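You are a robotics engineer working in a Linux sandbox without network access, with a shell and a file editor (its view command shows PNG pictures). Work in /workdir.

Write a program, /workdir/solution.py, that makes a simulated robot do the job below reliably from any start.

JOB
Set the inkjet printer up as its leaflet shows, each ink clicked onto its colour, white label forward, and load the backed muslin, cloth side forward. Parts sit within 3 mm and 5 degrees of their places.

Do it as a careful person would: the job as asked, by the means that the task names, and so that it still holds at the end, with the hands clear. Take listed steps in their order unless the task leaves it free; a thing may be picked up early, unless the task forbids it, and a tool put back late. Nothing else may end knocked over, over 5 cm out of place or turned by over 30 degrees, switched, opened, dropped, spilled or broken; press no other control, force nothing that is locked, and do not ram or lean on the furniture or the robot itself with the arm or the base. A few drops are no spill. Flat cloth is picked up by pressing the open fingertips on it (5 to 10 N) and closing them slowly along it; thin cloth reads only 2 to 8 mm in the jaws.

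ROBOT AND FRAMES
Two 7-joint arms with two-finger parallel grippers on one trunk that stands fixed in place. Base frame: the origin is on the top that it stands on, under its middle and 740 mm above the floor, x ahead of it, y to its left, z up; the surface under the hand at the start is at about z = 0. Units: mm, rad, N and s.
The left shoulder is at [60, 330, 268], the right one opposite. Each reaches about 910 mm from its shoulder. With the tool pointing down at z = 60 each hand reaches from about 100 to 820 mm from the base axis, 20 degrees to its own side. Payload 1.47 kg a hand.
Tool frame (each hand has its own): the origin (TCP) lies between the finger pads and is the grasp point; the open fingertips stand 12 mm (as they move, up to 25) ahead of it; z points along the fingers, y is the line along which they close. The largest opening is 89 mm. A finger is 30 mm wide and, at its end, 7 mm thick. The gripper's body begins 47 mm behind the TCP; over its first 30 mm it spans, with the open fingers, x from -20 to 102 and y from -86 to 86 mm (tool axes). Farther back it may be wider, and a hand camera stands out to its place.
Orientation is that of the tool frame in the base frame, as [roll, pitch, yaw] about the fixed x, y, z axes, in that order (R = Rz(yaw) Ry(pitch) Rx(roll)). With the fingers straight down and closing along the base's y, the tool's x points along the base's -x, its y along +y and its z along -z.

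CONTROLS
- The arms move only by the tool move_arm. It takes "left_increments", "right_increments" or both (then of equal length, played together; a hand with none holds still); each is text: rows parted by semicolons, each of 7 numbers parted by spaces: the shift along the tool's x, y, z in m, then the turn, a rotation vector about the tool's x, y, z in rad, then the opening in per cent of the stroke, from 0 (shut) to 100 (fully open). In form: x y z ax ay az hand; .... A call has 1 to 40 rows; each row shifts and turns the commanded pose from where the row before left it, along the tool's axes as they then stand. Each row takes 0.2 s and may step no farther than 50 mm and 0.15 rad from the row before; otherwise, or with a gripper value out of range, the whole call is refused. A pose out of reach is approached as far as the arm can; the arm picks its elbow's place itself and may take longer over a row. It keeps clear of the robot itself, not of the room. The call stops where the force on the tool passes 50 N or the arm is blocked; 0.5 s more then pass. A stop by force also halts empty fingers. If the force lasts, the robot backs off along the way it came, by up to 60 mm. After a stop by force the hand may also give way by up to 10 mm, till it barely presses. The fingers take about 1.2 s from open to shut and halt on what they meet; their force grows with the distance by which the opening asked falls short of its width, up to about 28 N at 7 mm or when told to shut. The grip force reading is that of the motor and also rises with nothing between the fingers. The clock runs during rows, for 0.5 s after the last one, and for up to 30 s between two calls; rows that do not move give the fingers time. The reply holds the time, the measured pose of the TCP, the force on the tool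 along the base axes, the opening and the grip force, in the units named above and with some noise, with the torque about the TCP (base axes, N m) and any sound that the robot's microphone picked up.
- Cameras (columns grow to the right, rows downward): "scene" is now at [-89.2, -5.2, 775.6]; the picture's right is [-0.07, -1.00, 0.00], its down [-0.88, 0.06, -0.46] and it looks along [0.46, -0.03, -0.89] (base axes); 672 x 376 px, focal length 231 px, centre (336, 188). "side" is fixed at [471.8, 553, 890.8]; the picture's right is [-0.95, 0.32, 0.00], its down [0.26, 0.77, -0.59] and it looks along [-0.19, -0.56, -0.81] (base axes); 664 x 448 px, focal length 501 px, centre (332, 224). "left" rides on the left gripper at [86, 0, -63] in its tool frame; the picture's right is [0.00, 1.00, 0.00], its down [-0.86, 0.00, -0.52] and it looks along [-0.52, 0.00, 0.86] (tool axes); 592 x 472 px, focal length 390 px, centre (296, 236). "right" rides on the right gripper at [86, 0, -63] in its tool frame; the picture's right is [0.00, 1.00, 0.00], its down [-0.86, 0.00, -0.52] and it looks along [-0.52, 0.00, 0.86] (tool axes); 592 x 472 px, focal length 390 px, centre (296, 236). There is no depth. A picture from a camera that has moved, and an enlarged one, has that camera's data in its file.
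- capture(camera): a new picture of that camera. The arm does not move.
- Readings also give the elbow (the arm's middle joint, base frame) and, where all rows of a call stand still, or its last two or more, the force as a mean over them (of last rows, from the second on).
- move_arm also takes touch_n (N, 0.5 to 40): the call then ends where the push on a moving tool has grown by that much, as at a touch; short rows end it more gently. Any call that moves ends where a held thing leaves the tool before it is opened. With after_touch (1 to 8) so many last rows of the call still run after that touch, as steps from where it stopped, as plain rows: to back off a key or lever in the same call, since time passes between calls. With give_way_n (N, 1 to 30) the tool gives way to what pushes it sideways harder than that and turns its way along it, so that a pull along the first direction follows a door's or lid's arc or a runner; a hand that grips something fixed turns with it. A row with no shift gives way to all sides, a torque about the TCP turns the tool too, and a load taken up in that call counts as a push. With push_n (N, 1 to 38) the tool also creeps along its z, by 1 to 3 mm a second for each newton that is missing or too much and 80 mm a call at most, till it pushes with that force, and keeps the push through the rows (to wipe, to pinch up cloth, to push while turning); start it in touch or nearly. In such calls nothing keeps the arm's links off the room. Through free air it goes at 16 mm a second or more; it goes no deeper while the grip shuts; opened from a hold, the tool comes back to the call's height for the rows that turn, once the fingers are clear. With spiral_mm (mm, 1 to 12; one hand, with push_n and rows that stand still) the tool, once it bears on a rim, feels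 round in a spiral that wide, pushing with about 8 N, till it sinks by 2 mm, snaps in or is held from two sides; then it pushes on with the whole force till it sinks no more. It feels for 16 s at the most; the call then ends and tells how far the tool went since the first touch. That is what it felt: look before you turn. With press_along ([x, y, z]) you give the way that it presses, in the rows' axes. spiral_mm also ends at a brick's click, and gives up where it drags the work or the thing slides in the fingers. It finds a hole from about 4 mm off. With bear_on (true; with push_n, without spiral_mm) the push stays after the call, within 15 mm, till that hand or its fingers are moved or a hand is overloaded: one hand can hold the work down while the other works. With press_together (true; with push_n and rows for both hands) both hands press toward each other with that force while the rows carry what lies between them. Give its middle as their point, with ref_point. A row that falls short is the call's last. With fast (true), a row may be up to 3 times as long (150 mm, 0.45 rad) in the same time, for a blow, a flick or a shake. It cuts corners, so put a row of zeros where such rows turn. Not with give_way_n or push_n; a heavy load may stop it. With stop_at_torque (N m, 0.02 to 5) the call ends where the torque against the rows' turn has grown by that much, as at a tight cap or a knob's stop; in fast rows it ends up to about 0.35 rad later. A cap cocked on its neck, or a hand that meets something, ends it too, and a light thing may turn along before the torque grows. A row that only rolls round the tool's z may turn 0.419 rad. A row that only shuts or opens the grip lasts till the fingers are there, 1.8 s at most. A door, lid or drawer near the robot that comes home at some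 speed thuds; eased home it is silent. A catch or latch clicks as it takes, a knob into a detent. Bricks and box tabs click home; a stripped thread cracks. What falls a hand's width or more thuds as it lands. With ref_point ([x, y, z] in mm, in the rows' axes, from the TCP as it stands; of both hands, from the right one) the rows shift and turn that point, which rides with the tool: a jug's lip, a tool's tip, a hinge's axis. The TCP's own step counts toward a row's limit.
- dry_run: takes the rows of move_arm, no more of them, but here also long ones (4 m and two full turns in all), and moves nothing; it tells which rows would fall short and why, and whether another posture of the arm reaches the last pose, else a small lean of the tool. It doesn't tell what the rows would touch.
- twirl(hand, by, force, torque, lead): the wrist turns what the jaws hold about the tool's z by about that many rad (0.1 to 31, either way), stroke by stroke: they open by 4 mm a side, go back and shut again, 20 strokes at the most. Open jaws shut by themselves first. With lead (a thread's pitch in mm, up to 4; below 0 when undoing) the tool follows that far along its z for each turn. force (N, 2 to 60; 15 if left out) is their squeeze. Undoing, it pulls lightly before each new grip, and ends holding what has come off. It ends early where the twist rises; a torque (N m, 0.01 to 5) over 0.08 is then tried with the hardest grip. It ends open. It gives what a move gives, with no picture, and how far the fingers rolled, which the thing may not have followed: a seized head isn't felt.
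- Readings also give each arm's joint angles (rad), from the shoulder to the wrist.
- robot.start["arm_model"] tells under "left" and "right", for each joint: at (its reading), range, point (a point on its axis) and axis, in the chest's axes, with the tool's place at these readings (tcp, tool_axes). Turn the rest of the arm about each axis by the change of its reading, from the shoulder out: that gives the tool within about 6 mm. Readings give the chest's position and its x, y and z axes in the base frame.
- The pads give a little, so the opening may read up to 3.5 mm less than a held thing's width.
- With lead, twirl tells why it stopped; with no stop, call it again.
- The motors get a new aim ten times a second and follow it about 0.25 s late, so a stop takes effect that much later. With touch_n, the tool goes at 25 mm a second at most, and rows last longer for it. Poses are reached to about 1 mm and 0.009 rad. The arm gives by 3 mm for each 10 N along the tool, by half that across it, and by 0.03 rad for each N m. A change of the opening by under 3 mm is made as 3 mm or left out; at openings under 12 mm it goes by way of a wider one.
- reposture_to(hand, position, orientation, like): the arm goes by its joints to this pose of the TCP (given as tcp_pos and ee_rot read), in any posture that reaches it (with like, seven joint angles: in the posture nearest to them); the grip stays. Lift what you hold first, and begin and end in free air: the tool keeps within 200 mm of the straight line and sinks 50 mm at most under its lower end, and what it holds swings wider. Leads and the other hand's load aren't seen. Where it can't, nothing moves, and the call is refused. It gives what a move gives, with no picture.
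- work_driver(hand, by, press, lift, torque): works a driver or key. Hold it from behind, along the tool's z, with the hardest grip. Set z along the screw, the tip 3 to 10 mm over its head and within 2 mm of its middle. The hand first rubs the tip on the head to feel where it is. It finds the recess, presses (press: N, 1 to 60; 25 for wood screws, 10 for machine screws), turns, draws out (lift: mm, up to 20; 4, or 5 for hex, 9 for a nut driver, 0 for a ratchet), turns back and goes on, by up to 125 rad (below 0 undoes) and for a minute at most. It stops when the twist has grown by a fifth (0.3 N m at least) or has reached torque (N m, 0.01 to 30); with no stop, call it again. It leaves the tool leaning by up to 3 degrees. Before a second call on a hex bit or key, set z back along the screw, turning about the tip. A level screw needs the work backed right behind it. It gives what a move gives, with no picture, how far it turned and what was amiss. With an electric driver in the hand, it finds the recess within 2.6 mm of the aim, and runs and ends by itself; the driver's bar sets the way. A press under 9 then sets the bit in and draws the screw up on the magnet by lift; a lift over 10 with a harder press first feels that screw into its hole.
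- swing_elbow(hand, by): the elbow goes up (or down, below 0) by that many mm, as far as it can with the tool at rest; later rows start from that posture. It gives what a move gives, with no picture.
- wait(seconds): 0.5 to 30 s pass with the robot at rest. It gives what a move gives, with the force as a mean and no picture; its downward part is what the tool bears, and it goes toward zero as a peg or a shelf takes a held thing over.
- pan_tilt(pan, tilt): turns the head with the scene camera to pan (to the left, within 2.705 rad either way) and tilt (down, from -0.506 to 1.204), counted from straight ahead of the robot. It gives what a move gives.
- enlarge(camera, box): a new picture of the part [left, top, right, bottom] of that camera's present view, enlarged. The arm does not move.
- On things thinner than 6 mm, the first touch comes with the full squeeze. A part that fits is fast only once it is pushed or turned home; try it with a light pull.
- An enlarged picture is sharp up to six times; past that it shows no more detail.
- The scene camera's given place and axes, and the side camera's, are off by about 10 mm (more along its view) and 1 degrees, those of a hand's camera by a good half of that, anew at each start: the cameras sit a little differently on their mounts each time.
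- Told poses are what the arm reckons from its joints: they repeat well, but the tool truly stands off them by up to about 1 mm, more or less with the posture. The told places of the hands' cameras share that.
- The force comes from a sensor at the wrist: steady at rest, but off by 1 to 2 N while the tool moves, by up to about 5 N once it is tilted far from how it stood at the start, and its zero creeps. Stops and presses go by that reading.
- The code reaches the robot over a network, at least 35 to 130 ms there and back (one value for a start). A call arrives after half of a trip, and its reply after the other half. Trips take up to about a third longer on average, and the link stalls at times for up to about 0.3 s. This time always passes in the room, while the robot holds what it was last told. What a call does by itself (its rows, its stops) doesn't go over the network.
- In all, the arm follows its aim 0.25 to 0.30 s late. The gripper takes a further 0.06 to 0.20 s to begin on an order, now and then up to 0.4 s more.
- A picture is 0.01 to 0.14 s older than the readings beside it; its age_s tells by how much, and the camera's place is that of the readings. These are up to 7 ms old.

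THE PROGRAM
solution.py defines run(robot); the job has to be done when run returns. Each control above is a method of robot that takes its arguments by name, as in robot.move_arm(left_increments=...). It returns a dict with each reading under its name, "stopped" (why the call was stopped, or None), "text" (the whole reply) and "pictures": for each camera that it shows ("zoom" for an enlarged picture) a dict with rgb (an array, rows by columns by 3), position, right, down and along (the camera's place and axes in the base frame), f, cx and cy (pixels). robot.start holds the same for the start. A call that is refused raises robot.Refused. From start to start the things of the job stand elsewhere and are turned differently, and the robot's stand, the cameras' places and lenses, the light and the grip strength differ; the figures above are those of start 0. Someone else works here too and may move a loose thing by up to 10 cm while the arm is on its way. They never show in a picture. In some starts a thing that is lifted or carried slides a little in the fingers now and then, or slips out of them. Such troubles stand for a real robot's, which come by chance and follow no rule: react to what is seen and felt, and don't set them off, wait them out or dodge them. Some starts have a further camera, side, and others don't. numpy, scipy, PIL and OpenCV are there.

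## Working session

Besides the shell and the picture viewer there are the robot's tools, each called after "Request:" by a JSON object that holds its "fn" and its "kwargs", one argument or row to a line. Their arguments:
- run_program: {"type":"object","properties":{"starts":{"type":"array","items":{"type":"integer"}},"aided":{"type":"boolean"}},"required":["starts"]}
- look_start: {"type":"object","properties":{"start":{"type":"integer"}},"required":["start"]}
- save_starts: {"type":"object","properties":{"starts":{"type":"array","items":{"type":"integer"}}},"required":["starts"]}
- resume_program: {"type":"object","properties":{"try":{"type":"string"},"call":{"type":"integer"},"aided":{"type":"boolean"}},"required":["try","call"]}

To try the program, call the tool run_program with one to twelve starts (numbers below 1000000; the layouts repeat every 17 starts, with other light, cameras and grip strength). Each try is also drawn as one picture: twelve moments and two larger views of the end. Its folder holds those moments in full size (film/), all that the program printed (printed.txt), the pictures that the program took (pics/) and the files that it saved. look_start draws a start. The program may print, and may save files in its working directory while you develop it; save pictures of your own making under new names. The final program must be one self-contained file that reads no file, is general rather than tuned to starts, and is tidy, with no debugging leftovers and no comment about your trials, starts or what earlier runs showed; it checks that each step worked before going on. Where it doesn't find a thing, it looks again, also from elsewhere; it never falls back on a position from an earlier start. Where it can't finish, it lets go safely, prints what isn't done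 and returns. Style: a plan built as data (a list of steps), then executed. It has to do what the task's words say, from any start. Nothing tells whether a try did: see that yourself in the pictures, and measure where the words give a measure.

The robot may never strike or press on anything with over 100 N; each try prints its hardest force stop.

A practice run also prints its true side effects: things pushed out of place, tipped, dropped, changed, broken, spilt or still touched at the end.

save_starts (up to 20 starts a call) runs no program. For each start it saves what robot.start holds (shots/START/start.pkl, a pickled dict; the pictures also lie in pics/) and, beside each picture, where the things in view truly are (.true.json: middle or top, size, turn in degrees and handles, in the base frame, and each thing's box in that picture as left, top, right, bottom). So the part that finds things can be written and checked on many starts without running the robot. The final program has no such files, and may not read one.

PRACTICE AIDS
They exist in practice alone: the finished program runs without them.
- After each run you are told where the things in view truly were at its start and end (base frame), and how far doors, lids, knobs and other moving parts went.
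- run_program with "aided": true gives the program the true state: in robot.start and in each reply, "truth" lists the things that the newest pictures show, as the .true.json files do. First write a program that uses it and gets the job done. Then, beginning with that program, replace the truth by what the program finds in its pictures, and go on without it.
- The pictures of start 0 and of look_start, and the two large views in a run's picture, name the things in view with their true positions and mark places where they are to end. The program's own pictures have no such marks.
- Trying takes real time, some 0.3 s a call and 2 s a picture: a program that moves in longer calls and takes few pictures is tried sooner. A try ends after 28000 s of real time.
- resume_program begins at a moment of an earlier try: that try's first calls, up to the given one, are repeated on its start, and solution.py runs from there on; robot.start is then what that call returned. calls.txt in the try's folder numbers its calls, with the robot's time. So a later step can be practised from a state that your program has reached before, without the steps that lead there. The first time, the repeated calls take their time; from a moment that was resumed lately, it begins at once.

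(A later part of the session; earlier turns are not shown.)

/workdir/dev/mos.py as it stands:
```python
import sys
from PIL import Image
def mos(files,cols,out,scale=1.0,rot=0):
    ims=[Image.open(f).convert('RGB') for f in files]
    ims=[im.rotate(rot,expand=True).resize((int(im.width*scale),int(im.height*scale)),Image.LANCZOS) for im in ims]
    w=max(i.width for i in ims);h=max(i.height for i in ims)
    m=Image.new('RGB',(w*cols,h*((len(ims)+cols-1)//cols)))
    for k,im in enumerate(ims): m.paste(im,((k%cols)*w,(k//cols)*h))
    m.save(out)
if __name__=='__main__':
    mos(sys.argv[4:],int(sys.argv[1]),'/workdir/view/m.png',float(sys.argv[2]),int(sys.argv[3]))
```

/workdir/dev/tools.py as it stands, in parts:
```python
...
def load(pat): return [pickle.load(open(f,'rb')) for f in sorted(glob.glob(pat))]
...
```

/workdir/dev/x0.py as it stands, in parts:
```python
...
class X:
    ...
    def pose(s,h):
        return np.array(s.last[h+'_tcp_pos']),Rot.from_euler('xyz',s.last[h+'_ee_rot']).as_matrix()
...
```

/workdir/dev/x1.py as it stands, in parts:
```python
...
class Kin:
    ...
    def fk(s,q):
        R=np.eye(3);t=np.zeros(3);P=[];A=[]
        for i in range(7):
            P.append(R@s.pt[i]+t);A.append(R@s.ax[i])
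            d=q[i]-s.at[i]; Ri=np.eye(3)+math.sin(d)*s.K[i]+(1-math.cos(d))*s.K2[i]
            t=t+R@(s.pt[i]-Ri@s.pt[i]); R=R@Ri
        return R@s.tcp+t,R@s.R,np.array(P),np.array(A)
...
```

View /workdir/start0/pics/000_side.png

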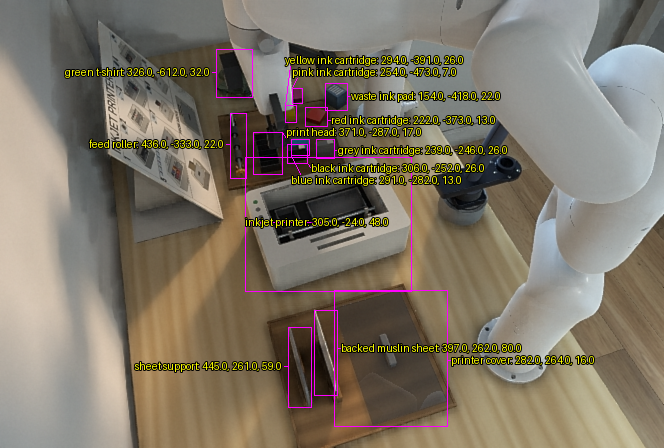

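View /workdir/start0/pics/000_scene.png

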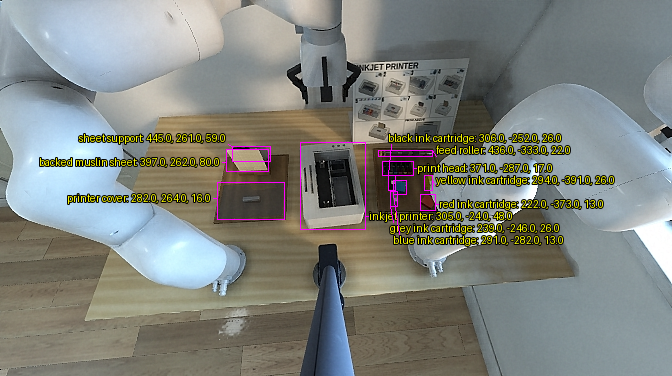

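```bash
cd /workdir; cat > dev/lay.py <<'E'
import json,glob,sys
def truth(k):
    T={}
    for f in sorted(glob.glob(f'/workdir/shots/{k}/pics/*.true.json')):
        for t in json.load(open(f))['things']: T.setdefault(t['name'],t)
    return T
if __name__=='__main__':
  for k in range(17):
    T=truth(k); s=f'{k:2d} '
    for n,t in T.items():
        nm=n.replace(' ink cartridge','').replace('inkjet ','').replace('printer cover','cover').replace('backed muslin ','').replace('sheet support','supp').replace('waste ink ','').replace('print head','head').replace('feed ','').replace('green t-','')
        c=t['centre']; s+=f"{nm}({c[0]:.0f},{c[1]:.0f},{c[2]:.0f}"+(f"|{t['yaw']:.0f}"+(f"/{t['tilt']}" if t['tilt']>3 else '') if 'yaw' in t else '')+') '
    print(s)
E
python3 dev/lay.py; ls runs/004_start2/*.png | tr '\n' ' '
```

```text
 0 printer(305,-24,48|2) roller(436,-333,22|-95/9) pad(154,-418,22|-153) head(371,-287,17|-95) cover(282,264,16|-91) supp(445,261,59|-91) sheet(397,262,80|-91) black(306,-252,26|-95) grey(239,-246,26|-95) blue(291,-282,13|62/90) pink(254,-473,7|-66/90) yellow(294,-391,26|-95) red(222,-373,13|95/90) shirt(326,-612,32) 
 1 printer(280,166,48|-90) roller(444,-126,22|-89/9) pad(247,-130,28|-8) head(374,-88,17|-89) cover(277,470,16|-90) supp(440,470,59|-90) sheet(392,470,80|-90) black(306,-59,26|-89) grey(170,-52,7|-56/90) blue(308,-129,26|-89) pink(120,-213,7|128/90) yellow(350,-209,13|19/90) red(239,-198,13|87/90) printer leaflet(615,-152,133|-90) ink tank board(340,-129,15|-89) shirt(326,-412,32) 
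 2 printer(321,-27,48|-85) roller(440,-330,22|-90/9) pad(370,-400,28|-90) head(370,-290,17|-90) cover(282,272,16|-91) supp(445,269,59|-91) sheet(397,270,80|-91) black(303,-260,26|-90) grey(151,-414,7|4/90) blue(303,-330,26|-90) pink(293,-474,20|95) yellow(257,-371,13|-21/90) red(232,-258,13|82/90) printer leaflet(607,-331,133|-92) ink tank board(335,-330,15|-90) shirt(326,-612,32) 
 3 printer(298,161,48|-91) roller(440,-130,22|-90/9) pad(370,-200,28|-90) head(370,-90,17|-90) cover(277,470,16|-90) supp(440,470,59|-90) sheet(392,470,80|-90) black(303,-60,26|-90) grey(102,-52,7|92/90) blue(307,-177,13|-9/90) pink(254,-140,13|9/90) yellow(171,-232,7|-129/90) red(234,-70,13|96/90) printer leaflet(599,-85,133|-87) ink tank board(335,-130,15|-90) cover board(335,470,17|-90) 
 4 printer(338,-40,48|-88) roller(440,-330,22|-90/9) pad(369,-421,28|-139) head(370,-290,17|-90) cover(278,268,16|-89) supp(441,270,59|-89) sheet(394,269,80|-89) black(313,-250,13|-157/90) grey(233,-288,13|-72/90) blue(303,-330,26|-90) pink(109,-503,7|-44/90) yellow(280,-429,13|103/90) red(232,-395,13|21/90) ink tank board(335,-330,15|-90) printer leaflet(590,-351,133|-89) cover board(336,269,17|-89) 
 5 printer(307,48,48|-14) roller(440,-230,22|-90/9) pad(232,-322,28|-109) head(370,-190,17|-90) cover(276,368,16|-96) supp(438,352,59|-96) sheet(391,356,80|-96) black(269,-176,13|-58/90) grey(213,-237,26|-9) blue(292,-260,13|88/90) pink(246,-256,13|-10/90) yellow(328,-321,13|88/90) red(64,-224,7|-87/90) ink tank board(335,-230,15|-90) printer leaflet(609,-188,133|-92) shirt(326,-512,32) 
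 6 printer(257,-179,48|-85) roller(390,-480,22|-90/9) pad(320,-550,28|-90) head(300,-459,17|-180) cover(227,120,16|-90) supp(390,120,59|-90) sheet(342,120,80|-90) black(253,-410,26|-90) grey(160,-433,26|-2) blue(238,-525,13|-28/90) pink(189,-565,13|0/90) yellow(188,-501,13|66/90) red(83,-616,7|-102/90) cover board(285,120,17|-90) shirt(276,-762,32) 
 7 printer(311,148,48|-174) roller(460,-130,22|-90/9) pad(202,-295,22|-94) head(390,-90,17|-90) cover(285,453,16|-82) supp(446,475,59|-82) sheet(399,469,80|-82) black(338,-67,13|-9/90) grey(77,-183,7|-35/90) blue(323,-130,26|-90) pink(293,-170,13|30/90) yellow(365,-222,13|0/90) red(88,-54,7|130/90) printer leaflet(609,-150,133|-91) cover board(342,461,17|-82) ink tank board(355,-130,15|-90) 
 8 printer(269,112,48|-89) roller(390,-180,22|-90/9) pad(298,-263,28|-169) head(320,-140,17|-90) cover(227,420,16|-90) supp(390,420,59|-90) sheet(342,420,80|-90) black(253,-110,26|-90) grey(237,-267,13|76/90) blue(253,-180,26|-90) pink(179,-270,13|-140/90) yellow(18,-213,7|34/90) red(178,-113,13|134/90) printer leaflet(548,-186,133|-87) ink tank board(285,-180,15|-90) cover board(285,420,17|-90) 
 9 printer(322,155,48|11) roller(440,-130,22|-90/9) pad(370,-200,28|-90) head(384,-100,17|88) cover(285,441,16|-93) supp(448,432,59|-93) sheet(400,435,80|-93) black(303,-60,26|-90) grey(263,-299,7|-84/90) blue(306,-101,13|41/90) pink(81,-220,7|59/90) yellow(238,-210,13|41/90) red(239,-107,13|71/90) ink tank board(335,-130,15|-90) printer leaflet(603,-161,133|-89) cover board(343,438,17|-93) 
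10 printer(267,31,48|165) roller(393,-270,22|-89/9) pad(325,-341,28|-88) head(322,-232,17|-88) cover(227,320,16|-90) supp(390,320,59|-90) sheet(342,320,80|-90) black(254,-203,26|-88) grey(44,-194,7|-3/90) blue(256,-273,26|-88) pink(265,-345,13|44/90) yellow(195,-242,13|46/90) red(200,-364,13|-13/90) ink tank board(288,-272,15|-88) printer leaflet(554,-311,133|-90) cover board(285,320,17|-90) 
11 printer(225,28,48|-93) roller(390,-280,22|-90/9) pad(255,-432,22|173) head(320,-240,17|-90) cover(227,320,16|-90) supp(390,320,59|-90) sheet(342,320,80|-90) black(216,-203,13|-51/90) grey(239,-346,13|121/90) blue(238,-257,13|84/90) yellow(196,-461,7|96/90) red(194,-333,13|10/90) printer leaflet(559,-251,133|-92) ink tank board(285,-280,15|-90) 
12 printer(292,-23,48|-93) roller(440,-330,22|-90/9) pad(238,-329,28|-29) head(370,-290,17|-90) cover(277,270,16|-90) supp(440,270,59|-90) sheet(392,270,80|-90) black(303,-260,26|-90) grey(144,-244,7|-178/90) blue(303,-330,26|-90) pink(79,-435,7|11/90) yellow(287,-406,13|65/90) red(239,-252,13|37/90) ink tank board(335,-330,15|-90) printer leaflet(613,-366,133|-89) shirt(326,-612,32) 
13 printer(285,-74,48|-86) roller(440,-380,22|-90/9) pad(315,-443,28|-62) head(370,-340,17|-90) cover(277,220,16|-90) supp(440,220,59|-90) sheet(392,220,80|-90) black(275,-311,13|59/90) grey(224,-416,13|9/90) blue(309,-368,13|61/90) pink(124,-547,7|-67/90) yellow(90,-472,7|60/90) red(275,-556,7|-168/90) cover board(335,220,17|-90) printer leaflet(592,-349,133|-90) shirt(326,-662,32) 
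14 printer(269,-14,48|159) roller(443,-325,22|-91/9) pad(372,-393,28|-91) head(374,-283,17|-91) cover(277,270,16|-90) supp(440,270,59|-90) sheet(392,270,80|-90) black(308,-251,26|-91) grey(154,-411,7|-176/90) blue(307,-289,13|79/90) pink(234,-345,13|63/90) yellow(242,-267,13|98/90) red(263,-521,7|107/90) shirt(326,-612,32) printer leaflet(620,-349,133|-90) ink tank board(338,-322,15|-91) 
15 printer(291,-38,48|-92) roller(390,-330,22|-90/9) pad(320,-400,28|-90) head(320,-290,17|-90) cover(227,270,16|-90) supp(390,270,59|-90) sheet(342,270,80|-90) black(253,-260,26|-90) grey(185,-260,26|-90) blue(244,-352,13|-47/90) pink(91,-445,7|-144/90) yellow(226,-418,13|88/90) red(184,-501,7|91/90) printer leaflet(559,-313,133|-86) shirt(276,-612,32) 
16 printer(341,-30,48|-84) roller(440,-330,22|-90/9) pad(370,-400,28|-90) head(370,-290,17|-90) cover(277,270,16|-90) supp(440,270,59|-90) sheet(392,270,80|-90) black(292,-273,13|58/90) grey(139,-413,7|98/90) blue(303,-330,26|-90) pink(155,-245,20|171) yellow(281,-487,7|-1/90) red(225,-392,13|-24/90) ink tank board(335,-330,15|-90) printer leaflet(618,-331,133|-91) shirt(326,-612,32) 
runs/004_start2/film.png runs/004_start2/lt0.png runs/004_start2/lt0z.png runs/004_start2/lt1.png runs/004_start2/lt1z.png runs/004_start2/lt2.png runs/004_start2/lt2z.png runs/004_start2/lt3.png runs/004_start2/lt3z.png runs/004_start2/lt4.png runs/004_start2/lt4z.png runs/004_start2/lt5.png runs/004_start2/lt5z.png runs/004_start2/lt6.png runs/004_start2/lt6z.png runs/004_start2/pr0.png runs/004_start2/pr0z.png runs/004_start2/pr1.png runs/004_start2/pr1z.png runs/004_start2/pr2.png runs/004_start2/pr2z.png runs/004_start2/pr3.png runs/004_start2/pr3z.png runs/004_start2/pr4.png runs/004_start2/pr4z.png runs/004_start2/pr5.png runs/004_start2/pr5z.png runs/004_start2/pr6.png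 runs/004_start2/pr6z.png runs/004_start2/pr7.png runs/004_start2/pr7z.png runs/004_start2/pr8.png runs/004_start2/pr8z.png runs/004_start2/tr0.png runs/004_start2/tr0z.png runs/004_start2/tr1.png runs/004_start2/tr1z.png runs/004_start2/tr2.png runs/004_start2/tr2z.png runs/004_start2/tr3.png runs/004_start2/tr3z.png runs/004_start2/tr5.png runs/004_start2/tr5z.png 
```

```bash
cd /workdir; python3 dev/mos.py 3 1 0 runs/004_start2/tr0.png runs/004_start2/tr1.png runs/004_start2/tr2.png runs/004_start2/tr3z.png runs/004_start2/pr0.png runs/004_start2/lt0.png
```

```text
(no output)
```

View /workdir/view/m.png

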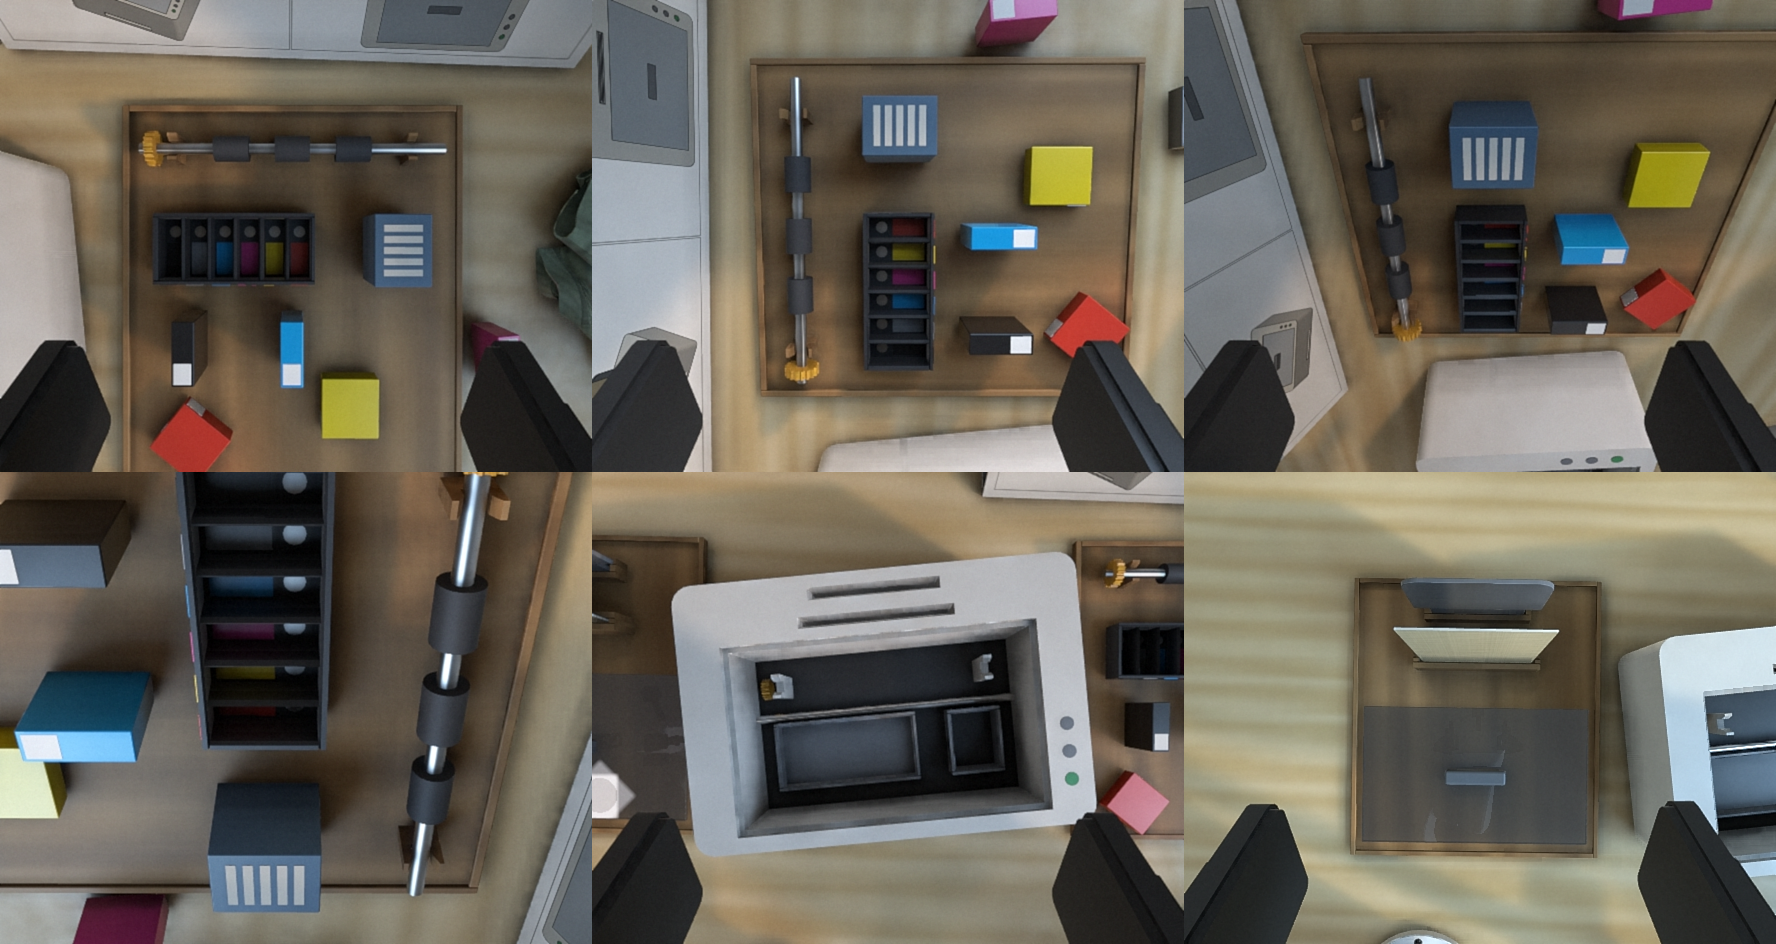

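```bash
cd /workdir; python3 - <<'E'
import pickle,numpy as np
np.set_printoptions(suppress=True,precision=2,linewidth=200)
import sys; sys.path.insert(0,'dev')
from x1 import Kin
s=pickle.load(open('shots/2/start.pkl','rb'))
print(s.keys())
for h in('left','right'):
    m=s['arm_model'][h]; print(h,m.keys()); print(np.array(m['range']).T)
    k=Kin(s,h); p,R,P,A=k.fk(np.zeros(7)); print(p,'\n',R,'\n',np.c_[P,A])
for i in range(17):
    s=pickle.load(open(f'shots/{i}/start.pkl','rb'))
    print(i,s['chest position'],s['left_tcp_pos'],np.array(s['left_joint angles']),s['right_tcp_pos'],np.array(s['right_joint angles']),np.array(s['pictures']['scene']['position']).round())
E
grep -h dry -A3 runs/00*/calls.txt | head -20; head -12 runs/008_start2/calls.txt | cut -c1-250
```

```text
dict_keys(['stopped', 'text', 'time_s', 'left_tcp_pos', 'left_ee_rot', 'left_contact_force', 'left_torque', 'left_finger_gap', 'left_grip_force', 'left_joint angles', 'left_elbow', 'right_tcp_pos', 'right_ee_rot', 'right_contact_force', 'right_torque', 'right_finger_gap', 'right_grip_force', 'right_joint angles', 'right_elbow', 'chest position', 'chest axes', 'pictures', 'arm_model'])
left dict_keys(['at', 'range', 'point', 'axis', 'slides', 'tcp', 'tool_axes'])
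[[-3.05 -2.02 -3.05 -0.05 -3.05 -1.66 -3.05]
 [ 3.05  2.06  3.05  3.16  3.05  3.11  3.05]]
[ -41.04  329.95 1150.2 ] 
 [[-1. -0.  0.]
 [ 0. -1. -0.]
 [ 0. -0.  1.]] 
 [[  59.9   330.    267.8     0.      0.     -1.  ]
 [  59.9   330.    267.8    -0.      1.      0.  ]
 [  59.96  329.98  560.82   -0.      0.     -1.  ]
 [ 112.36  329.97  560.82    0.      1.      0.  ]
 [  34.89  329.95  903.4    -0.      0.     -1.  ]
 [  34.89  329.95  903.4     0.      1.      0.  ]
 [ -41.04  329.97 1000.4    -0.      0.     -1.  ]]
right dict_keys(['at', 'range', 'point', 'axis', 'slides', 'tcp', 'tool_axes'])
[[-3.05 -2.02 -3.05 -0.05 -3.05 -1.66 -3.05]
 [ 3.05  2.06  3.05  3.16  3.05  3.11  3.05]]
[ -41.17 -329.98 1150.15] 
 [[-1. -0. -0.]
 [ 0. -1.  0.]
 [-0.  0.  1.]] 
 [[  59.9  -330.    267.8     0.      0.      1.  ]
 [  59.9  -330.    267.8     0.      1.      0.  ]
 [  59.88 -330.    560.85    0.      0.      1.  ]
 [ 112.36 -330.04  560.81   -0.      1.      0.  ]
 [  34.78 -330.03  903.34    0.      0.      1.  ]
 [  34.78 -330.03  903.34    0.      1.      0.  ]
 [ -41.17 -330.04 1000.35   -0.      0.      1.  ]]
0 [0.2, 0.1, 268.0] [391.1, -21.3, 360.3] [ 0.64  0.02  0.17  1.64 -0.    1.49 -2.32] [122.9, -726.0, 328.9] [-1.41 -0.27 -0.    2.03 -0.    1.38  1.73] [-89.  -5. 776.]
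1 [-0.2, 0.2, 268.1] [334.6, 204.0, 376.5] [ 1.11 -0.67 -0.44  2.13 -0.26  1.63 -2.4 ] [443.4, -132.1, 285.4] [ 0.92 -0.17 -0.41  2.04 -0.07  1.26 -2.6 ] [  22.    6. 1117.]
2 [-0.1, 0.0, 267.8] [462.7, 11.1, 361.6] [ 0.49  0.14  0.2   1.49 -0.03  1.51 -2.45] [422.8, -391.0, 357.2] [-1.14 -0.54  0.72  2.02  0.34  1.55  2.63] [ 329.    4. 1138.]
3 [0.0, -0.0, 268.1] [379.6, 265.5, 312.8] [ 1.12 -0.72 -0.65  2.26 -0.41  1.49 -2.51] [389.2, -38.2, 302.4] [ 0.66 -0.13  0.06  1.97  0.01  1.3  -2.42] [-93.  18. 774.]
4 [-0.1, 0.0, 267.9] [463.0, 6.5, 307.1] [ 0.49  0.13  0.21  1.66 -0.03  1.35 -2.44] [349.6, -303.3, 351.0] [ 1.05 -0.84 -0.58  2.22 -0.42  1.66 -2.55] [ 144.  -98. 1137.]
5 [0.1, -0.1, 267.9] [383.5, 79.2, 365.9] [ 0.69 -0.23 -0.03  1.89 -0.01  1.48 -2.48] [385.7, -255.4, 291.6] [ 1.28 -0.77 -0.77  2.29 -0.5   1.47 -2.42] [  -8.   92. 1081.]
6 [-0.1, -0.0, 268.0] [462.2, -22.8, 334.0] [ 0.55  0.2   0.2   1.49 -0.04  1.45 -2.4 ] [68.4, -730.4, 374.2] [-1.54 -0.25 -0.01  1.89 -0.    1.51  1.59] [-96. -26. 774.]
7 [0.0, -0.0, 268.0] [392.8, 244.8, 282.1] [ 0.91 -0.55 -0.54  2.31 -0.28  1.32 -2.63] [504.5, -39.0, 338.9] [ 0.14  0.21  0.51  1.49 -0.1   1.47 -2.49] [ -77.   73. 1073.]
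8 [0.2, -0.0, 268.2] [411.2, 211.5, 303.2] [ 0.66 -0.38 -0.28  2.19 -0.11  1.32 -2.72] [371.1, -125.8, 312.2] [ 0.87 -0.38 -0.24  2.16 -0.09  1.35 -2.48] [ -53.    5. 1111.]
9 [-0.1, 0.1, 267.9] [395.3, 240.6, 321.6] [ 1.33 -0.7  -0.76  2.18 -0.46  1.52 -2.42] [377.5, -104.7, 328.0] [ 0.94 -0.32 -0.27  2.06 -0.09  1.39 -2.44] [ -90.   35. 1068.]
10 [-0.1, -0.1, 268.0] [385.5, 70.5, 357.7] [ 0.7  -0.21 -0.02  1.89 -0.    1.46 -2.46] [322.3, -222.1, 383.2] [ 1.13 -0.74 -0.44  2.14 -0.29  1.69 -2.38] [ -79.   86. 1103.]
11 [-0.1, 0.0, 268.1] [463.2, 8.4, 355.0] [ 0.44  0.14  0.26  1.51 -0.04  1.49 -2.44] [319.3, -226.9, 366.7] [ 1.07 -0.76 -0.42  2.21 -0.29  1.65 -2.41] [ -73. -248. 1060.]
12 [-0.3, -0.1, 267.8] [537.7, 5.9, 276.6] [ 0.27  0.38  0.41  1.45 -0.15  1.35 -2.45] [366.1, -331.4, 331.4] [ 1.33 -1.04 -0.75  2.21 -0.64  1.77 -2.41] [-91.  -3. 774.]
13 [-0.0, -0.1, 268.0] [461.7, -32.9, 252.2] [ 0.65  0.23  0.09  1.69 -0.02  1.23 -2.39] [68.3, -730.8, 368.4] [-1.38 -0.26 -0.14  1.9  -0.04  1.49  1.62] [  12. -508. 1145.]
14 [-0.0, -0.2, 268.1] [490.7, 15.0, 330.1] [ 0.34  0.2   0.33  1.51 -0.07  1.44 -2.46] [418.9, -484.4, 289.6] [-1.25 -0.41  0.71  2.16  0.27  1.31  2.49] [ 346.  190. 1102.]
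15 [0.0, 0.2, 268.0] [462.8, -9.7, 340.2] [ 0.52  0.17  0.2   1.51 -0.04  1.46 -2.42] [68.8, -730.4, 374.4] [-1.42 -0.25 -0.11  1.88 -0.03  1.51  1.62] [-93.  -4. 772.]
16 [0.0, -0.0, 267.9] [388.9, 44.5, 325.1] [ 0.66 -0.15  0.05  1.92  0.01  1.37 -2.43] [391.5, -381.0, 320.3] [-0.93 -0.61  0.57  2.23  0.32  1.46  2.66] [ -76. -405. 1383.]
62 60.5 s dry_run
63 61.6 s wait
1 3.8 s reposture_to
2 9.0 s reposture_to
3 9.8 s move_arm
4 9.9 s capture
5 12.9 s reposture_to
6 13.8 s move_arm
7 13.9 s capture
8 18.1 s reposture_to
9 18.9 s move_arm
10 19.0 s capture
11 21.8 s reposture_to
12 22.6 s move_arm
```

```bash
cd /workdir; python3 dev/mos.py 3 1 0 shots/1/pics/000_scene.png shots/7/pics/000_scene.png shots/6/pics/000_scene.png shots/16/pics/000_scene.png shots/9/pics/000_scene.png shots/13/pics/000_scene.png; grep -h -o '"name": "printer leaflet"[^}]*' shots/{1,2}/pics/*.true.json | head -3;  grep -h -o '"name": "[a-z ]*board"[^}]*' shots/{3,}/pics/*.true.json | head -3; grep -h -o '"top_z": [0-9.]*' shots/*/pics/*.true.json | sort | uniq -c
```

```text
"name": "printer leaflet", "centre": [615.0, -152.0, 133.0], "size": [420.0, 193.0, 265.0], "yaw": -90.0, "tilt": 0, "foot_top_z": [0.0, 265.0], "box": [0, 239, 201, 472]
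"name": "printer leaflet", "centre": [615.0, -152.0, 133.0], "size": [420.0, 193.0, 265.0], "yaw": -90.0, "tilt": 0, "foot_top_z": [0.0, 265.0], "box": [0, 198, 551, 472]
"name": "printer leaflet", "centre": [615.0, -152.0, 133.0], "size": [420.0, 193.0, 265.0], "yaw": -90.0, "tilt": 0, "foot_top_z": [0.0, 265.0], "box": [377, 3, 618, 172]
"name": "ink tank board", "centre": [335.0, -130.0, 15.0], "size": [250.0, 280.0, 30.0], "yaw": -90.0, "tilt": 0, "foot_top_z": [0.0, 30.0], "box": [0, 152, 35, 200]
"name": "printer cover board", "centre": [335.0, 470.0, 17.0], "size": [250.0, 280.0, 34.0], "yaw": -90.0, "tilt": 0, "foot_top_z": [0.0, 34.0], "box": [369, 0, 592, 199]
"name": "ink tank board", "centre": [335.0, -130.0, 15.0], "size": [250.0, 280.0, 30.0], "yaw": -90.0, "tilt": 0, "foot_top_z": [0.0, 30.0], "box": [19, 0, 342, 198]
     40 "top_z": 111.0grep: shots//pics/*.true.json: No such file or directory
```

View /workdir/view/m.png

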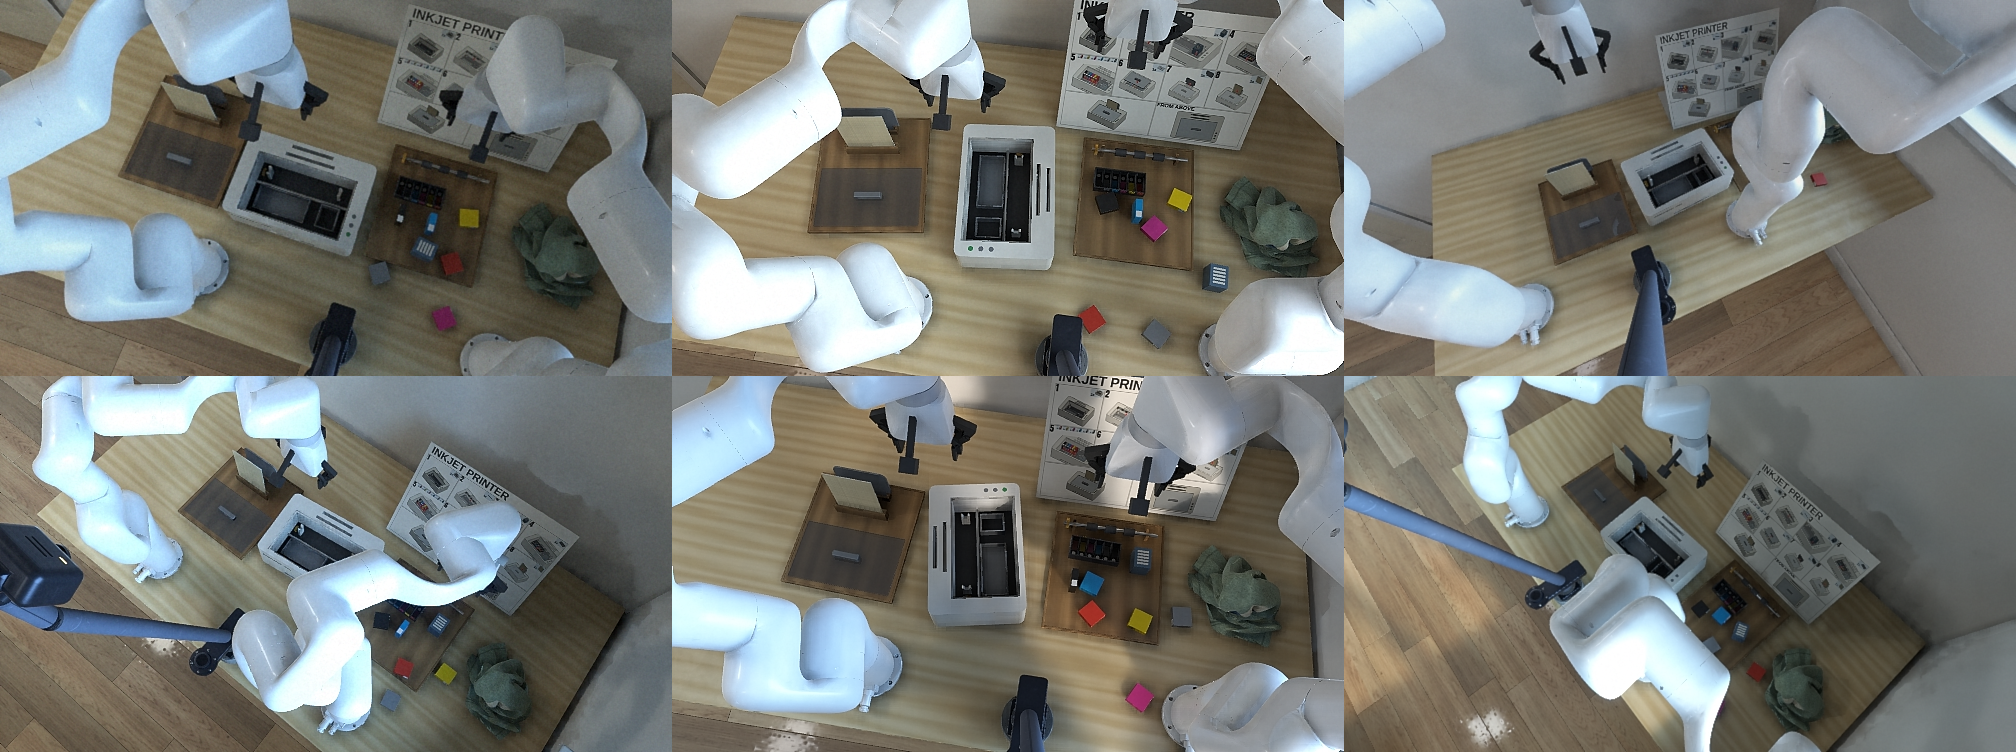

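```bash
mkdir -p /workdir/src; cd /workdir; cat > src/p1_geometry.py <<'E'
"""Set up the inkjet printer as its leaflet shows, and load the backed muslin.

Every thing is known by its shape alone. The hand cameras find the shapes, a planner picks grasps
and resting places that fit between them, and each step of PLAN is checked by touch and by sight.
Lengths are in mm; a pose is a 4 x 4 matrix in the base frame unless its name says otherwise.
"""
import itertools
import math
from dataclasses import dataclass, field

import cv2
import numpy as np
from scipy.spatial.transform import Rotation


class Trouble(Exception):
    """A move or a step did not go as planned."""


# ---------------------------------------------------------------- geometry

def shift(x=0.0, y=0.0, z=0.0):
    result = np.eye(4)
    result[:3, 3] = x, y, z
    return result


def twist(motion):
    """The pose given by a shift and a rotation vector."""
    result = shift(*motion[:3])
    result[:3, :3] = cv2.Rodrigues(np.array(motion[3:], float))[0]
    return result


def untwist(pose):
    return np.r_[pose[:3, 3], Rotation.from_matrix(pose[:3, :3]).as_rotvec()]


def turn(axis, degrees):
    return twist(np.eye(6)[3 + 'xyz'.index(axis)] * math.radians(degrees))


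def inverse(pose):
    return np.linalg.inv(pose)


def carry(pose, points):
    return np.asarray(points, float) @ pose[:3, :3].T + pose[:3, 3]


def apart(first, second):
    """The distance and the angle in degrees between two poses."""
    motion = untwist(inverse(first) @ second)
    return np.linalg.norm(motion[:3]), math.degrees(np.linalg.norm(motion[3:]))


def unit(vectors):
    return vectors / np.maximum(np.linalg.norm(vectors, axis=-1, keepdims=True), 1e-9)


def dot(first, second):
    return (first * second).sum(-1)


class Boxes:
    """A set of boxes, given by their frames and half sizes. Frames may have leading batch axes."""

    def __init__(self, frames, halves):
        self.frames, self.halves = frames, halves

    @classmethod
    def spanning(cls, *spans):
        """Boxes along the axes, each given as (x0, x1, y0, y1, z0, z1)."""
        spans = np.array(spans, float).reshape(-1, 3, 2)
        frames = np.tile(np.eye(4), (len(spans), 1, 1))
        frames[:, :3, 3] = spans.mean(2)
        return cls(frames, np.abs(spans[..., 1] - spans[..., 0]) / 2)

    def __add__(self, other):
        return Boxes(np.concatenate([self.frames, other.frames], -3), np.r_[self.halves, other.halves])

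    def at(self, poses):
        return Boxes(poses[..., None, :, :] @ self.frames, self.halves)

    def grown(self, by):
        return Boxes(self.frames, self.halves + by)

    def _bounds(self):
        frames = self.frames.reshape(-1, 4, 4)
        halves = np.broadcast_to(self.halves, self.frames.shape[:-2] + (3,)).reshape(-1, 3)
        return frames, halves, dot(np.abs(frames[:, :3, :3]), halves[:, None])

    def clearance(self, other, enough=40.0):
        """The least gap to the other boxes for each batch entry; below zero where they overlap."""
        (fa, ha, reach_a), (fb, hb, reach_b) = self._bounds(), other._bounds()
        close = np.ones((len(fa), len(fb)), bool)
        for k in range(3):
            close &= np.abs(fa[:, k, 3, None] - fb[:, k, 3]) < reach_a[:, k, None] + reach_b[:, k] + enough
        a, b = np.nonzero(close)
        ha, hb = ha[a], hb[b]
        relative = inverse(fa)[a] @ fb[b]
        r, t = relative[:, :3, :3], relative[:, :3, 3]
        size = np.abs(r)
        own_faces = np.abs(t) - ha - dot(size, hb[:, None])
        other_faces = np.abs((t[..., None] * r).sum(1)) - hb - (size * ha[..., None]).sum(1)
        i, j = [1, 2, 0], [2, 0, 1]
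        crossed = (np.abs(t[:, j, None] * r[:, i] - t[:, i, None] * r[:, j])
                   - ha[:, i, None] * size[:, j] - ha[:, j, None] * size[:, i]
                   - hb[:, None, i] * size[:, :, j] - hb[:, None, j] * size[:, :, i])
        crossed /= np.sqrt(np.maximum(1 - r ** 2, 0.01))
        crossed[size > 0.99] = -np.inf
        gaps = np.full(len(fa), enough, float)
        np.minimum.at(gaps, a, np.c_[own_faces, other_faces, crossed.reshape(-1, 9)].max(1))
        return gaps.reshape(self.frames.shape[:-2]).min(-1)

    def hide(self, points, eye):
        """Which of the points cannot be seen from the eye."""
        if not len(points):
            return np.zeros(0, bool)
        middle = points.mean(0)
        spread = np.linalg.norm(points - middle, axis=1).max()
        offsets, ray = self.frames[:, :3, 3] - middle, eye - middle
        nearest = np.clip(offsets @ ray / (ray @ ray), 0, 1)[:, None] * ray
        near = np.linalg.norm(offsets - nearest, axis=1) < spread + np.linalg.norm(self.halves, axis=1)
        frames, halves = self.frames[near], self.halves[near, None] - 0.25
        start = (points - frames[:, None, :3, 3]) @ frames[:, :3, :3]
        way = (eye - points) @ frames[:, :3, :3] + 1e-9
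        first, second = (-halves - start) / way, (halves - start) / way
        enters, leaves = np.minimum(first, second).max(2), np.maximum(first, second).min(2)
        return ((enters < leaves) & (leaves > 0) & (enters < 1)).any(0)


NOTHING = Boxes.spanning()
E
cat > src/p3_arm.py <<'E'


# ---------------------------------------------------------------- arms

HANDS = ('right', 'left')
FULL_GAP = 88.8
DOWN = turn('y', 180)


def tip_reach(gap):
    """How far the fingertips stand ahead of the tool's origin; they swing on 55 mm links."""
    return math.sqrt(55 ** 2 - (gap / 2 - 8.94) ** 2) - 30.04


def finger_boxes(gap):
    tip, half = tip_reach(gap), gap / 2
    return Boxes.spanning(*[span for s in (-1, 1) for span in (
        (-15, 15, s * half, s * (half + 7), tip - 40, tip),
        (-8, 8, s * (half + 7), s * (half + 13), tip - 40, tip - 10))])


def palm_boxes(gap):
    """The knuckles, the gripper's body and its camera."""
    tip, half = tip_reach(gap), gap / 2
    wide = max(55, min(half + 50, 86))
    return Boxes.spanning((-10, 10, -half - 28, -half, tip - 55, tip - 40), (-10, 10, half, half + 28, tip - 55, tip - 40),
                          (-10, 10, -wide, wide, -75, tip - 55), (-28, 28, -54, 54, -80, -47),
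                          (-39, 39, -54, 54, -150, -80), (-59, -39, -19, 19, -126, -84), (30, 112, -24, 24, -100, -58))


class Arm:
    """The kinematics of one arm, for many postures at once."""

    def __init__(self, start, hand):
        model, chest = start['arm_model'][hand], np.array(start['chest position'])
        self.known = np.array(model['at'])
        self.low, self.high = np.array(model['range']).T + [[0.04], [-0.04]]
        self.points, self.axes = np.array(model['point']) + chest, unit(np.array(model['axis']))
        self.tool = shift(*(chest + model['tcp']))
        self.tool[:3, :3] = Rotation.from_matrix(np.array(model['tool_axes']).T).as_matrix()
        self.crosses = np.cross(np.eye(3), self.axes[:, None])
        self.foot = self.points[0] * [1, 1, 0]
        self.column = Boxes.spanning((-63, 63, -40, 40, 0, 300), (-40, 40, -63, 63, 0, 300), (-53, 53, -53, 53, 0, 300)
                                     ).at(shift(*self.foot))
        self.links = [self._link(*link) for link in ((1, 1, 2, 65), (3, 3, 4, 58), (5, 5, 6, 42))]

    def _link(self, joint, begin, end, radius):
        along = self.points[end] - self.points[begin]
        frame = shift(*(self.points[begin] + along / 2))
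        across = unit(np.cross(self.axes[joint], along))
        frame[:3, :3] = np.c_[across, np.cross(unit(along), across), unit(along)]
        return joint, frame, [radius, radius, np.linalg.norm(along) / 2 + 0.7 * radius]

    def chain(self, joints):
        """How each link is displaced from the model's posture."""
        angles = (joints - self.known)[..., None, None]
        spins = np.eye(3) + np.sin(angles) * self.crosses + (1 - np.cos(angles)) * (self.crosses @ self.crosses)
        links = np.tile(np.eye(4), (len(joints), 7, 1, 1))
        links[..., :3, :3] = spins
        links[..., :3, 3] = self.points - dot(spins, self.points[:, None])
        for k in range(1, 7):
            links[:, k] = links[:, k - 1] @ links[:, k]
        return links

    def tool_poses(self, joints):
        return self.chain(joints)[:, 6] @ self.tool

    def link_boxes(self, joints, first=0):
        chain, links = self.chain(joints), self.links[first:]
        return Boxes(np.stack([chain[:, joint] @ frame for joint, frame, _ in links], 1),
                     np.array([halves for _, _, halves in links]))

    def _guess(self, goals):
        wrist = goals[:, :3, 3] - 247 * goals[:, :3, 2] - self.foot
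        joints = np.tile([0, -0.4, 0, 2.1, 0, 1.44, 0], (len(goals), 1))
        joints[:, 0] = self.axes[0, 2] * np.arctan2(wrist[:, 1], wrist[:, 0])
        chain = self.chain(joints)[:, 6]
        relative = (chain @ self.tool)[:, :3, :3].transpose(0, 2, 1) @ goals[:, :3, :3]
        roll = np.arctan2(relative[:, 1, 0] - relative[:, 0, 1], relative[:, 0, 0] + relative[:, 1, 1])
        joints[:, 6] = roll * np.sign(self.axes[6] @ self.tool[:3, 2])
        return joints

    def solve(self, goals, near=None):
        """Elbow-up postures for the tool poses, and which of them were reached."""
        joints = self._guess(goals) if near is None else np.array(near, float)
        low, high = self.low.copy(), self.high.copy()
        if near is None:
            low[6], high[6] = -9, 9
        errors, busy = np.zeros(len(goals)), np.arange(len(goals))
        for step in range(30):
            chain = self.chain(joints[busy])
            tool, goal = chain[:, 6] @ self.tool, goals[busy]
            axes = dot(chain[..., :3, :3], self.axes[:, None])
            pivots = dot(chain[..., :3, :3], self.points[:, None]) + chain[..., :3, 3]
            jacobian = np.concatenate([np.cross(axes, tool[:, None, :3, 3] - pivots) / 300, axes], 2)
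            error = np.c_[(goal - tool)[:, :3, 3] / 300, np.cross(tool[:, :3, :3], goal[:, :3, :3], axis=1).sum(2) / 2]
            errors[busy] = np.abs(goal - tool)[:, :3].max(1).dot([1, 1, 1, 1 / 300])
            pull = joints[busy] * [0, 0, -0.5, 0, -0.1, 0, 0] * (step < 12)
            rest = error - (jacobian * pull[..., None]).sum(1)
            normal = jacobian.transpose(0, 2, 1) @ jacobian + 1e-3 * np.eye(6)
            change = pull + (jacobian @ np.linalg.solve(normal, rest[..., None]))[..., 0]
            largest = np.abs(change).max(1)
            joints[busy] = np.clip(joints[busy] + change / np.maximum(1, largest / 0.4)[:, None], low, high)
            busy = busy[largest > 3e-4]
            if not len(busy):
                break
        joints[:, 6] = (joints[:, 6] + math.pi) % (2 * math.pi) - math.pi
        return joints, (errors < 4e-3) & (np.abs(joints[:, 6]) <= self.high[6] + 1e-6)

    def strain(self, joints):
        """How awkward the postures are: near a limit, twisted, or with the wrist stretched straight."""
        slack = np.minimum(joints - self.low, self.high - joints)
        return (4 * np.maximum(0, 0.3 - slack).sum(1) + 0.5 * np.abs(joints[:, 2]) + 0.2 * np.abs(joints[:, 4])
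                + 3 * np.maximum(0, 0.5 - joints[:, 5]) + 2 * np.maximum(0, 0.6 - joints[:, 3]))
E
cat > dev/t_arm.py <<'E'
import pickle,time,sys
for f in('p1_geometry','p3_arm'): exec(open(f'/workdir/src/{f}.py').read())
np.set_printoptions(suppress=True,precision=2,linewidth=200)
s=pickle.load(open('/workdir/shots/2/start.pkl','rb'))
print([round(tip_reach(g),1) for g in(0,14,42,88.8)])
for h in HANDS:
    a=Arm(s,h); print(a.tool_poses(np.array([s[h+'_joint angles']]))[0,:3,3],s[h+'_tcp_pos'])
a=Arm(s,'right')
G=np.array([shift(60+r,-330,z)@turn('z',y)@turn('y',t)@DOWN for r in(100,120,140,170,200,300,450) for z in(26,) for y in range(0,360,45) for t in(-60,-30,0,30,60)])
t=time.time(); q,ok=a.solve(G); print(time.time()-t,len(G))
c=(palm_boxes(50)+finger_boxes(50)).at(G).clearance(a.column); c2=a.link_boxes(q,2).clearance(a.column)
M=np.where(ok,np.where(np.minimum(c,c2)>0,1,2),0).reshape(7,8,5)
for r,m in zip((100,120,140,170,200,300,450),M): print(r,' '.join(''.join('.#c'[v] for v in row) for row in m))
print(q.reshape(7,8,5,7)[2,:,2])
E
python3 dev/t_arm.py
```

```text
[24.2, 24.9, 23.6, 12.0]
[ 422.64 -390.49  357.28] [422.8, -391.0, 357.2]
[462.64  10.84 361.34] [462.7, 11.1, 361.6]
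0.028247594833374023 280
100 ..... ..... c.... c.... ##... c.... c.... .....
120 ..... ...c. c.... ##... ##... ##... c.... ...c.
140 ..... ...#. #.... ##... ##... ##... #.... ...#.
170 ..... ...#. ##.#. ##... ##... ##... ##.#. ...#.
200 ..... #..## ##.## ##... ##... ##... ##.## #..##
300 ..... ##### ##### ####. ###.. ####. ##### #####
450 ..... ##### ##### ##### ##### ##### ##### #####
[[ 0.   -1.98  0.    3.12  0.    1.74 -3.14]
 [ 0.   -1.98  0.    3.12  0.    1.74  2.36]
 [ 0.   -1.98  0.    3.12  0.    1.74  1.57]
 [ 0.   -1.98  0.    3.12  0.    1.74  0.79]
 [ 0.   -1.98  0.    3.12  0.    1.74 -0.  ]
 [ 0.   -1.98  0.    3.12  0.    1.74 -0.79]
 [ 0.   -1.98  0.    3.12  0.    1.74 -1.57]
 [ 0.   -1.98  0.    3.12  0.    1.74 -2.36]]
```

```bash
cd /workdir; python3 - <<'E'
import re
p='src/p3_arm.py'; s=open(p).read()
old=s[s.index("    def _guess(self"):s.index("    def strain(")]
new='''    def _guess(self, goals, wrist):
        place = goals[:, :3, 3] - 247 * goals[:, :3, 2] - self.foot
        joints = np.tile([0, -0.4, 0, 2.3, *wrist, 0], (len(goals), 1))
        joints[:, 0] = self.axes[0, 2] * np.arctan2(place[:, 1], place[:, 0])
        relative = self.tool_poses(joints)[:, :3, :3].transpose(0, 2, 1) @ goals[:, :3, :3]
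        roll = np.arctan2(relative[:, 1, 0] - relative[:, 0, 1], relative[:, 0, 0] + relative[:, 1, 1])
        joints[:, 6] = roll * np.sign(self.axes[6] @ self.tool[:3, 2])
        return joints

    def follow(self, goals, joints, wrap=False):
        """The postures for the tool poses that lie next to the given ones, and which were reached."""
        joints = np.array(joints, float)
        low, high = self.low.copy(), self.high.copy()
        if wrap:
            low[6], high[6] = -9, 9
        errors, busy = np.zeros(len(goals)), np.arange(len(goals))
        for step in range(30):
            chain = self.chain(joints[busy])
            tool, goal = chain[:, 6] @ self.tool, goals[busy]
            axes = dot(chain[..., :3, :3], self.axes[:, None])
            pivots = dot(chain[..., :3, :3], self.points[:, None]) + chain[..., :3, 3]
            jacobian = np.concatenate([np.cross(axes, tool[:, None, :3, 3] - pivots) / 300, axes], 2)
            error = np.c_[(goal - tool)[:, :3, 3] / 300, np.cross(tool[:, :3, :3], goal[:, :3, :3], axis=1).sum(2) / 2]
            errors[busy] = np.abs(goal - tool)[:, :3].max(1).dot([1, 1, 1, 1 / 300])
            pull = joints[busy] * [0, 0, -0.5, 0, 0, 0, 0] * (step < 12)
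            rest = error - (jacobian * pull[..., None]).sum(1)
            normal = jacobian.transpose(0, 2, 1) @ jacobian + 1e-3 * np.eye(6)
            change = pull + (jacobian @ np.linalg.solve(normal, rest[..., None]))[..., 0]
            largest = np.abs(change).max(1)
            joints[busy] = np.clip(joints[busy] + change / np.maximum(1, largest / 0.4)[:, None], low, high)
            busy = busy[largest > 3e-4]
            if not len(busy):
                break
        joints[:, 6] = (joints[:, 6] + math.pi) % (2 * math.pi) - math.pi
        return joints, (errors < 4e-3) & (np.abs(joints[:, 6]) <= self.high[6] + 1e-6)

    def solve(self, goals):
        """Elbow-up postures for the tool poses, and which were reached."""
        return self.follow(goals, self._guess(goals, (0, 1.25)), wrap=True)

'''
open(p,'w').write(s.replace(old,new))
E
cat > solution.py <<'E'
import sys,pickle; sys.path.insert(0,'/workdir/dev')
for f in('p1_geometry','p3_arm'): exec(open(f'/workdir/src/{f}.py').read())
np.set_printoptions(suppress=True,precision=2,linewidth=200)
def run(robot):
    a=Arm(robot.start,'right'); out=open('probe.txt','w')
    def go(G):
        q,ok=a.solve(G[None])
        return robot.reposture_to(hand='right',position=G[:3,3].tolist(),orientation=Rotation.from_matrix(G[:3,:3]).as_euler('xyz').tolist(),like=q[0].tolist())
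    for az,yaw,t in[(0,180,0),(0,90,0),(0,180,-15),(0,180,-30),(0,180,-45),(0,180,-60),(0,135,-30),(0,135,-45),(0,135,-60),(0,90,-30),(0,90,-60),(0,45,30),(0,45,45),(0,45,60),(0,20,30),(0,20,60),(0,180,30)]:
        R=turn('z',yaw)@turn('y',t)@DOWN
        G=shift(60+290,-330,200)@R
        try: o=go(G)
        except robot.Refused as e: print(yaw,t,'refused',e,file=out); continue
        d=lambda v:' '.join('%.5f'%x for x in R[:3,:3].T@np.array(v)/1000)+' 0 0 0 50'
        rows=[d([0,0,-174])]+[d([-10,0,0])]*24
        o=robot.dry_run(right_increments=';'.join(rows))
        Gs=np.array([shift(60+290-10*k,-330,26)@R for k in range(25)]); q,ok=a.solve(Gs)
        print(yaw,t,o['text'][:700].replace('\n',' '),file=out)
        c=(palm_boxes(44)+finger_boxes(44)).at(Gs).clearance(a.column);c2=a.link_boxes(q,2).clearance(a.column);c1=a.link_boxes(q,1).clearance(a.column)
        print('   mine: ik',ok.sum(),'palm',c.round().astype(int)[6:],'\n    wrist',c2.round().astype(int)[6:],'\n    fore',c1.round().astype(int)[6:],file=out)
E
```

```text
(no output)
```

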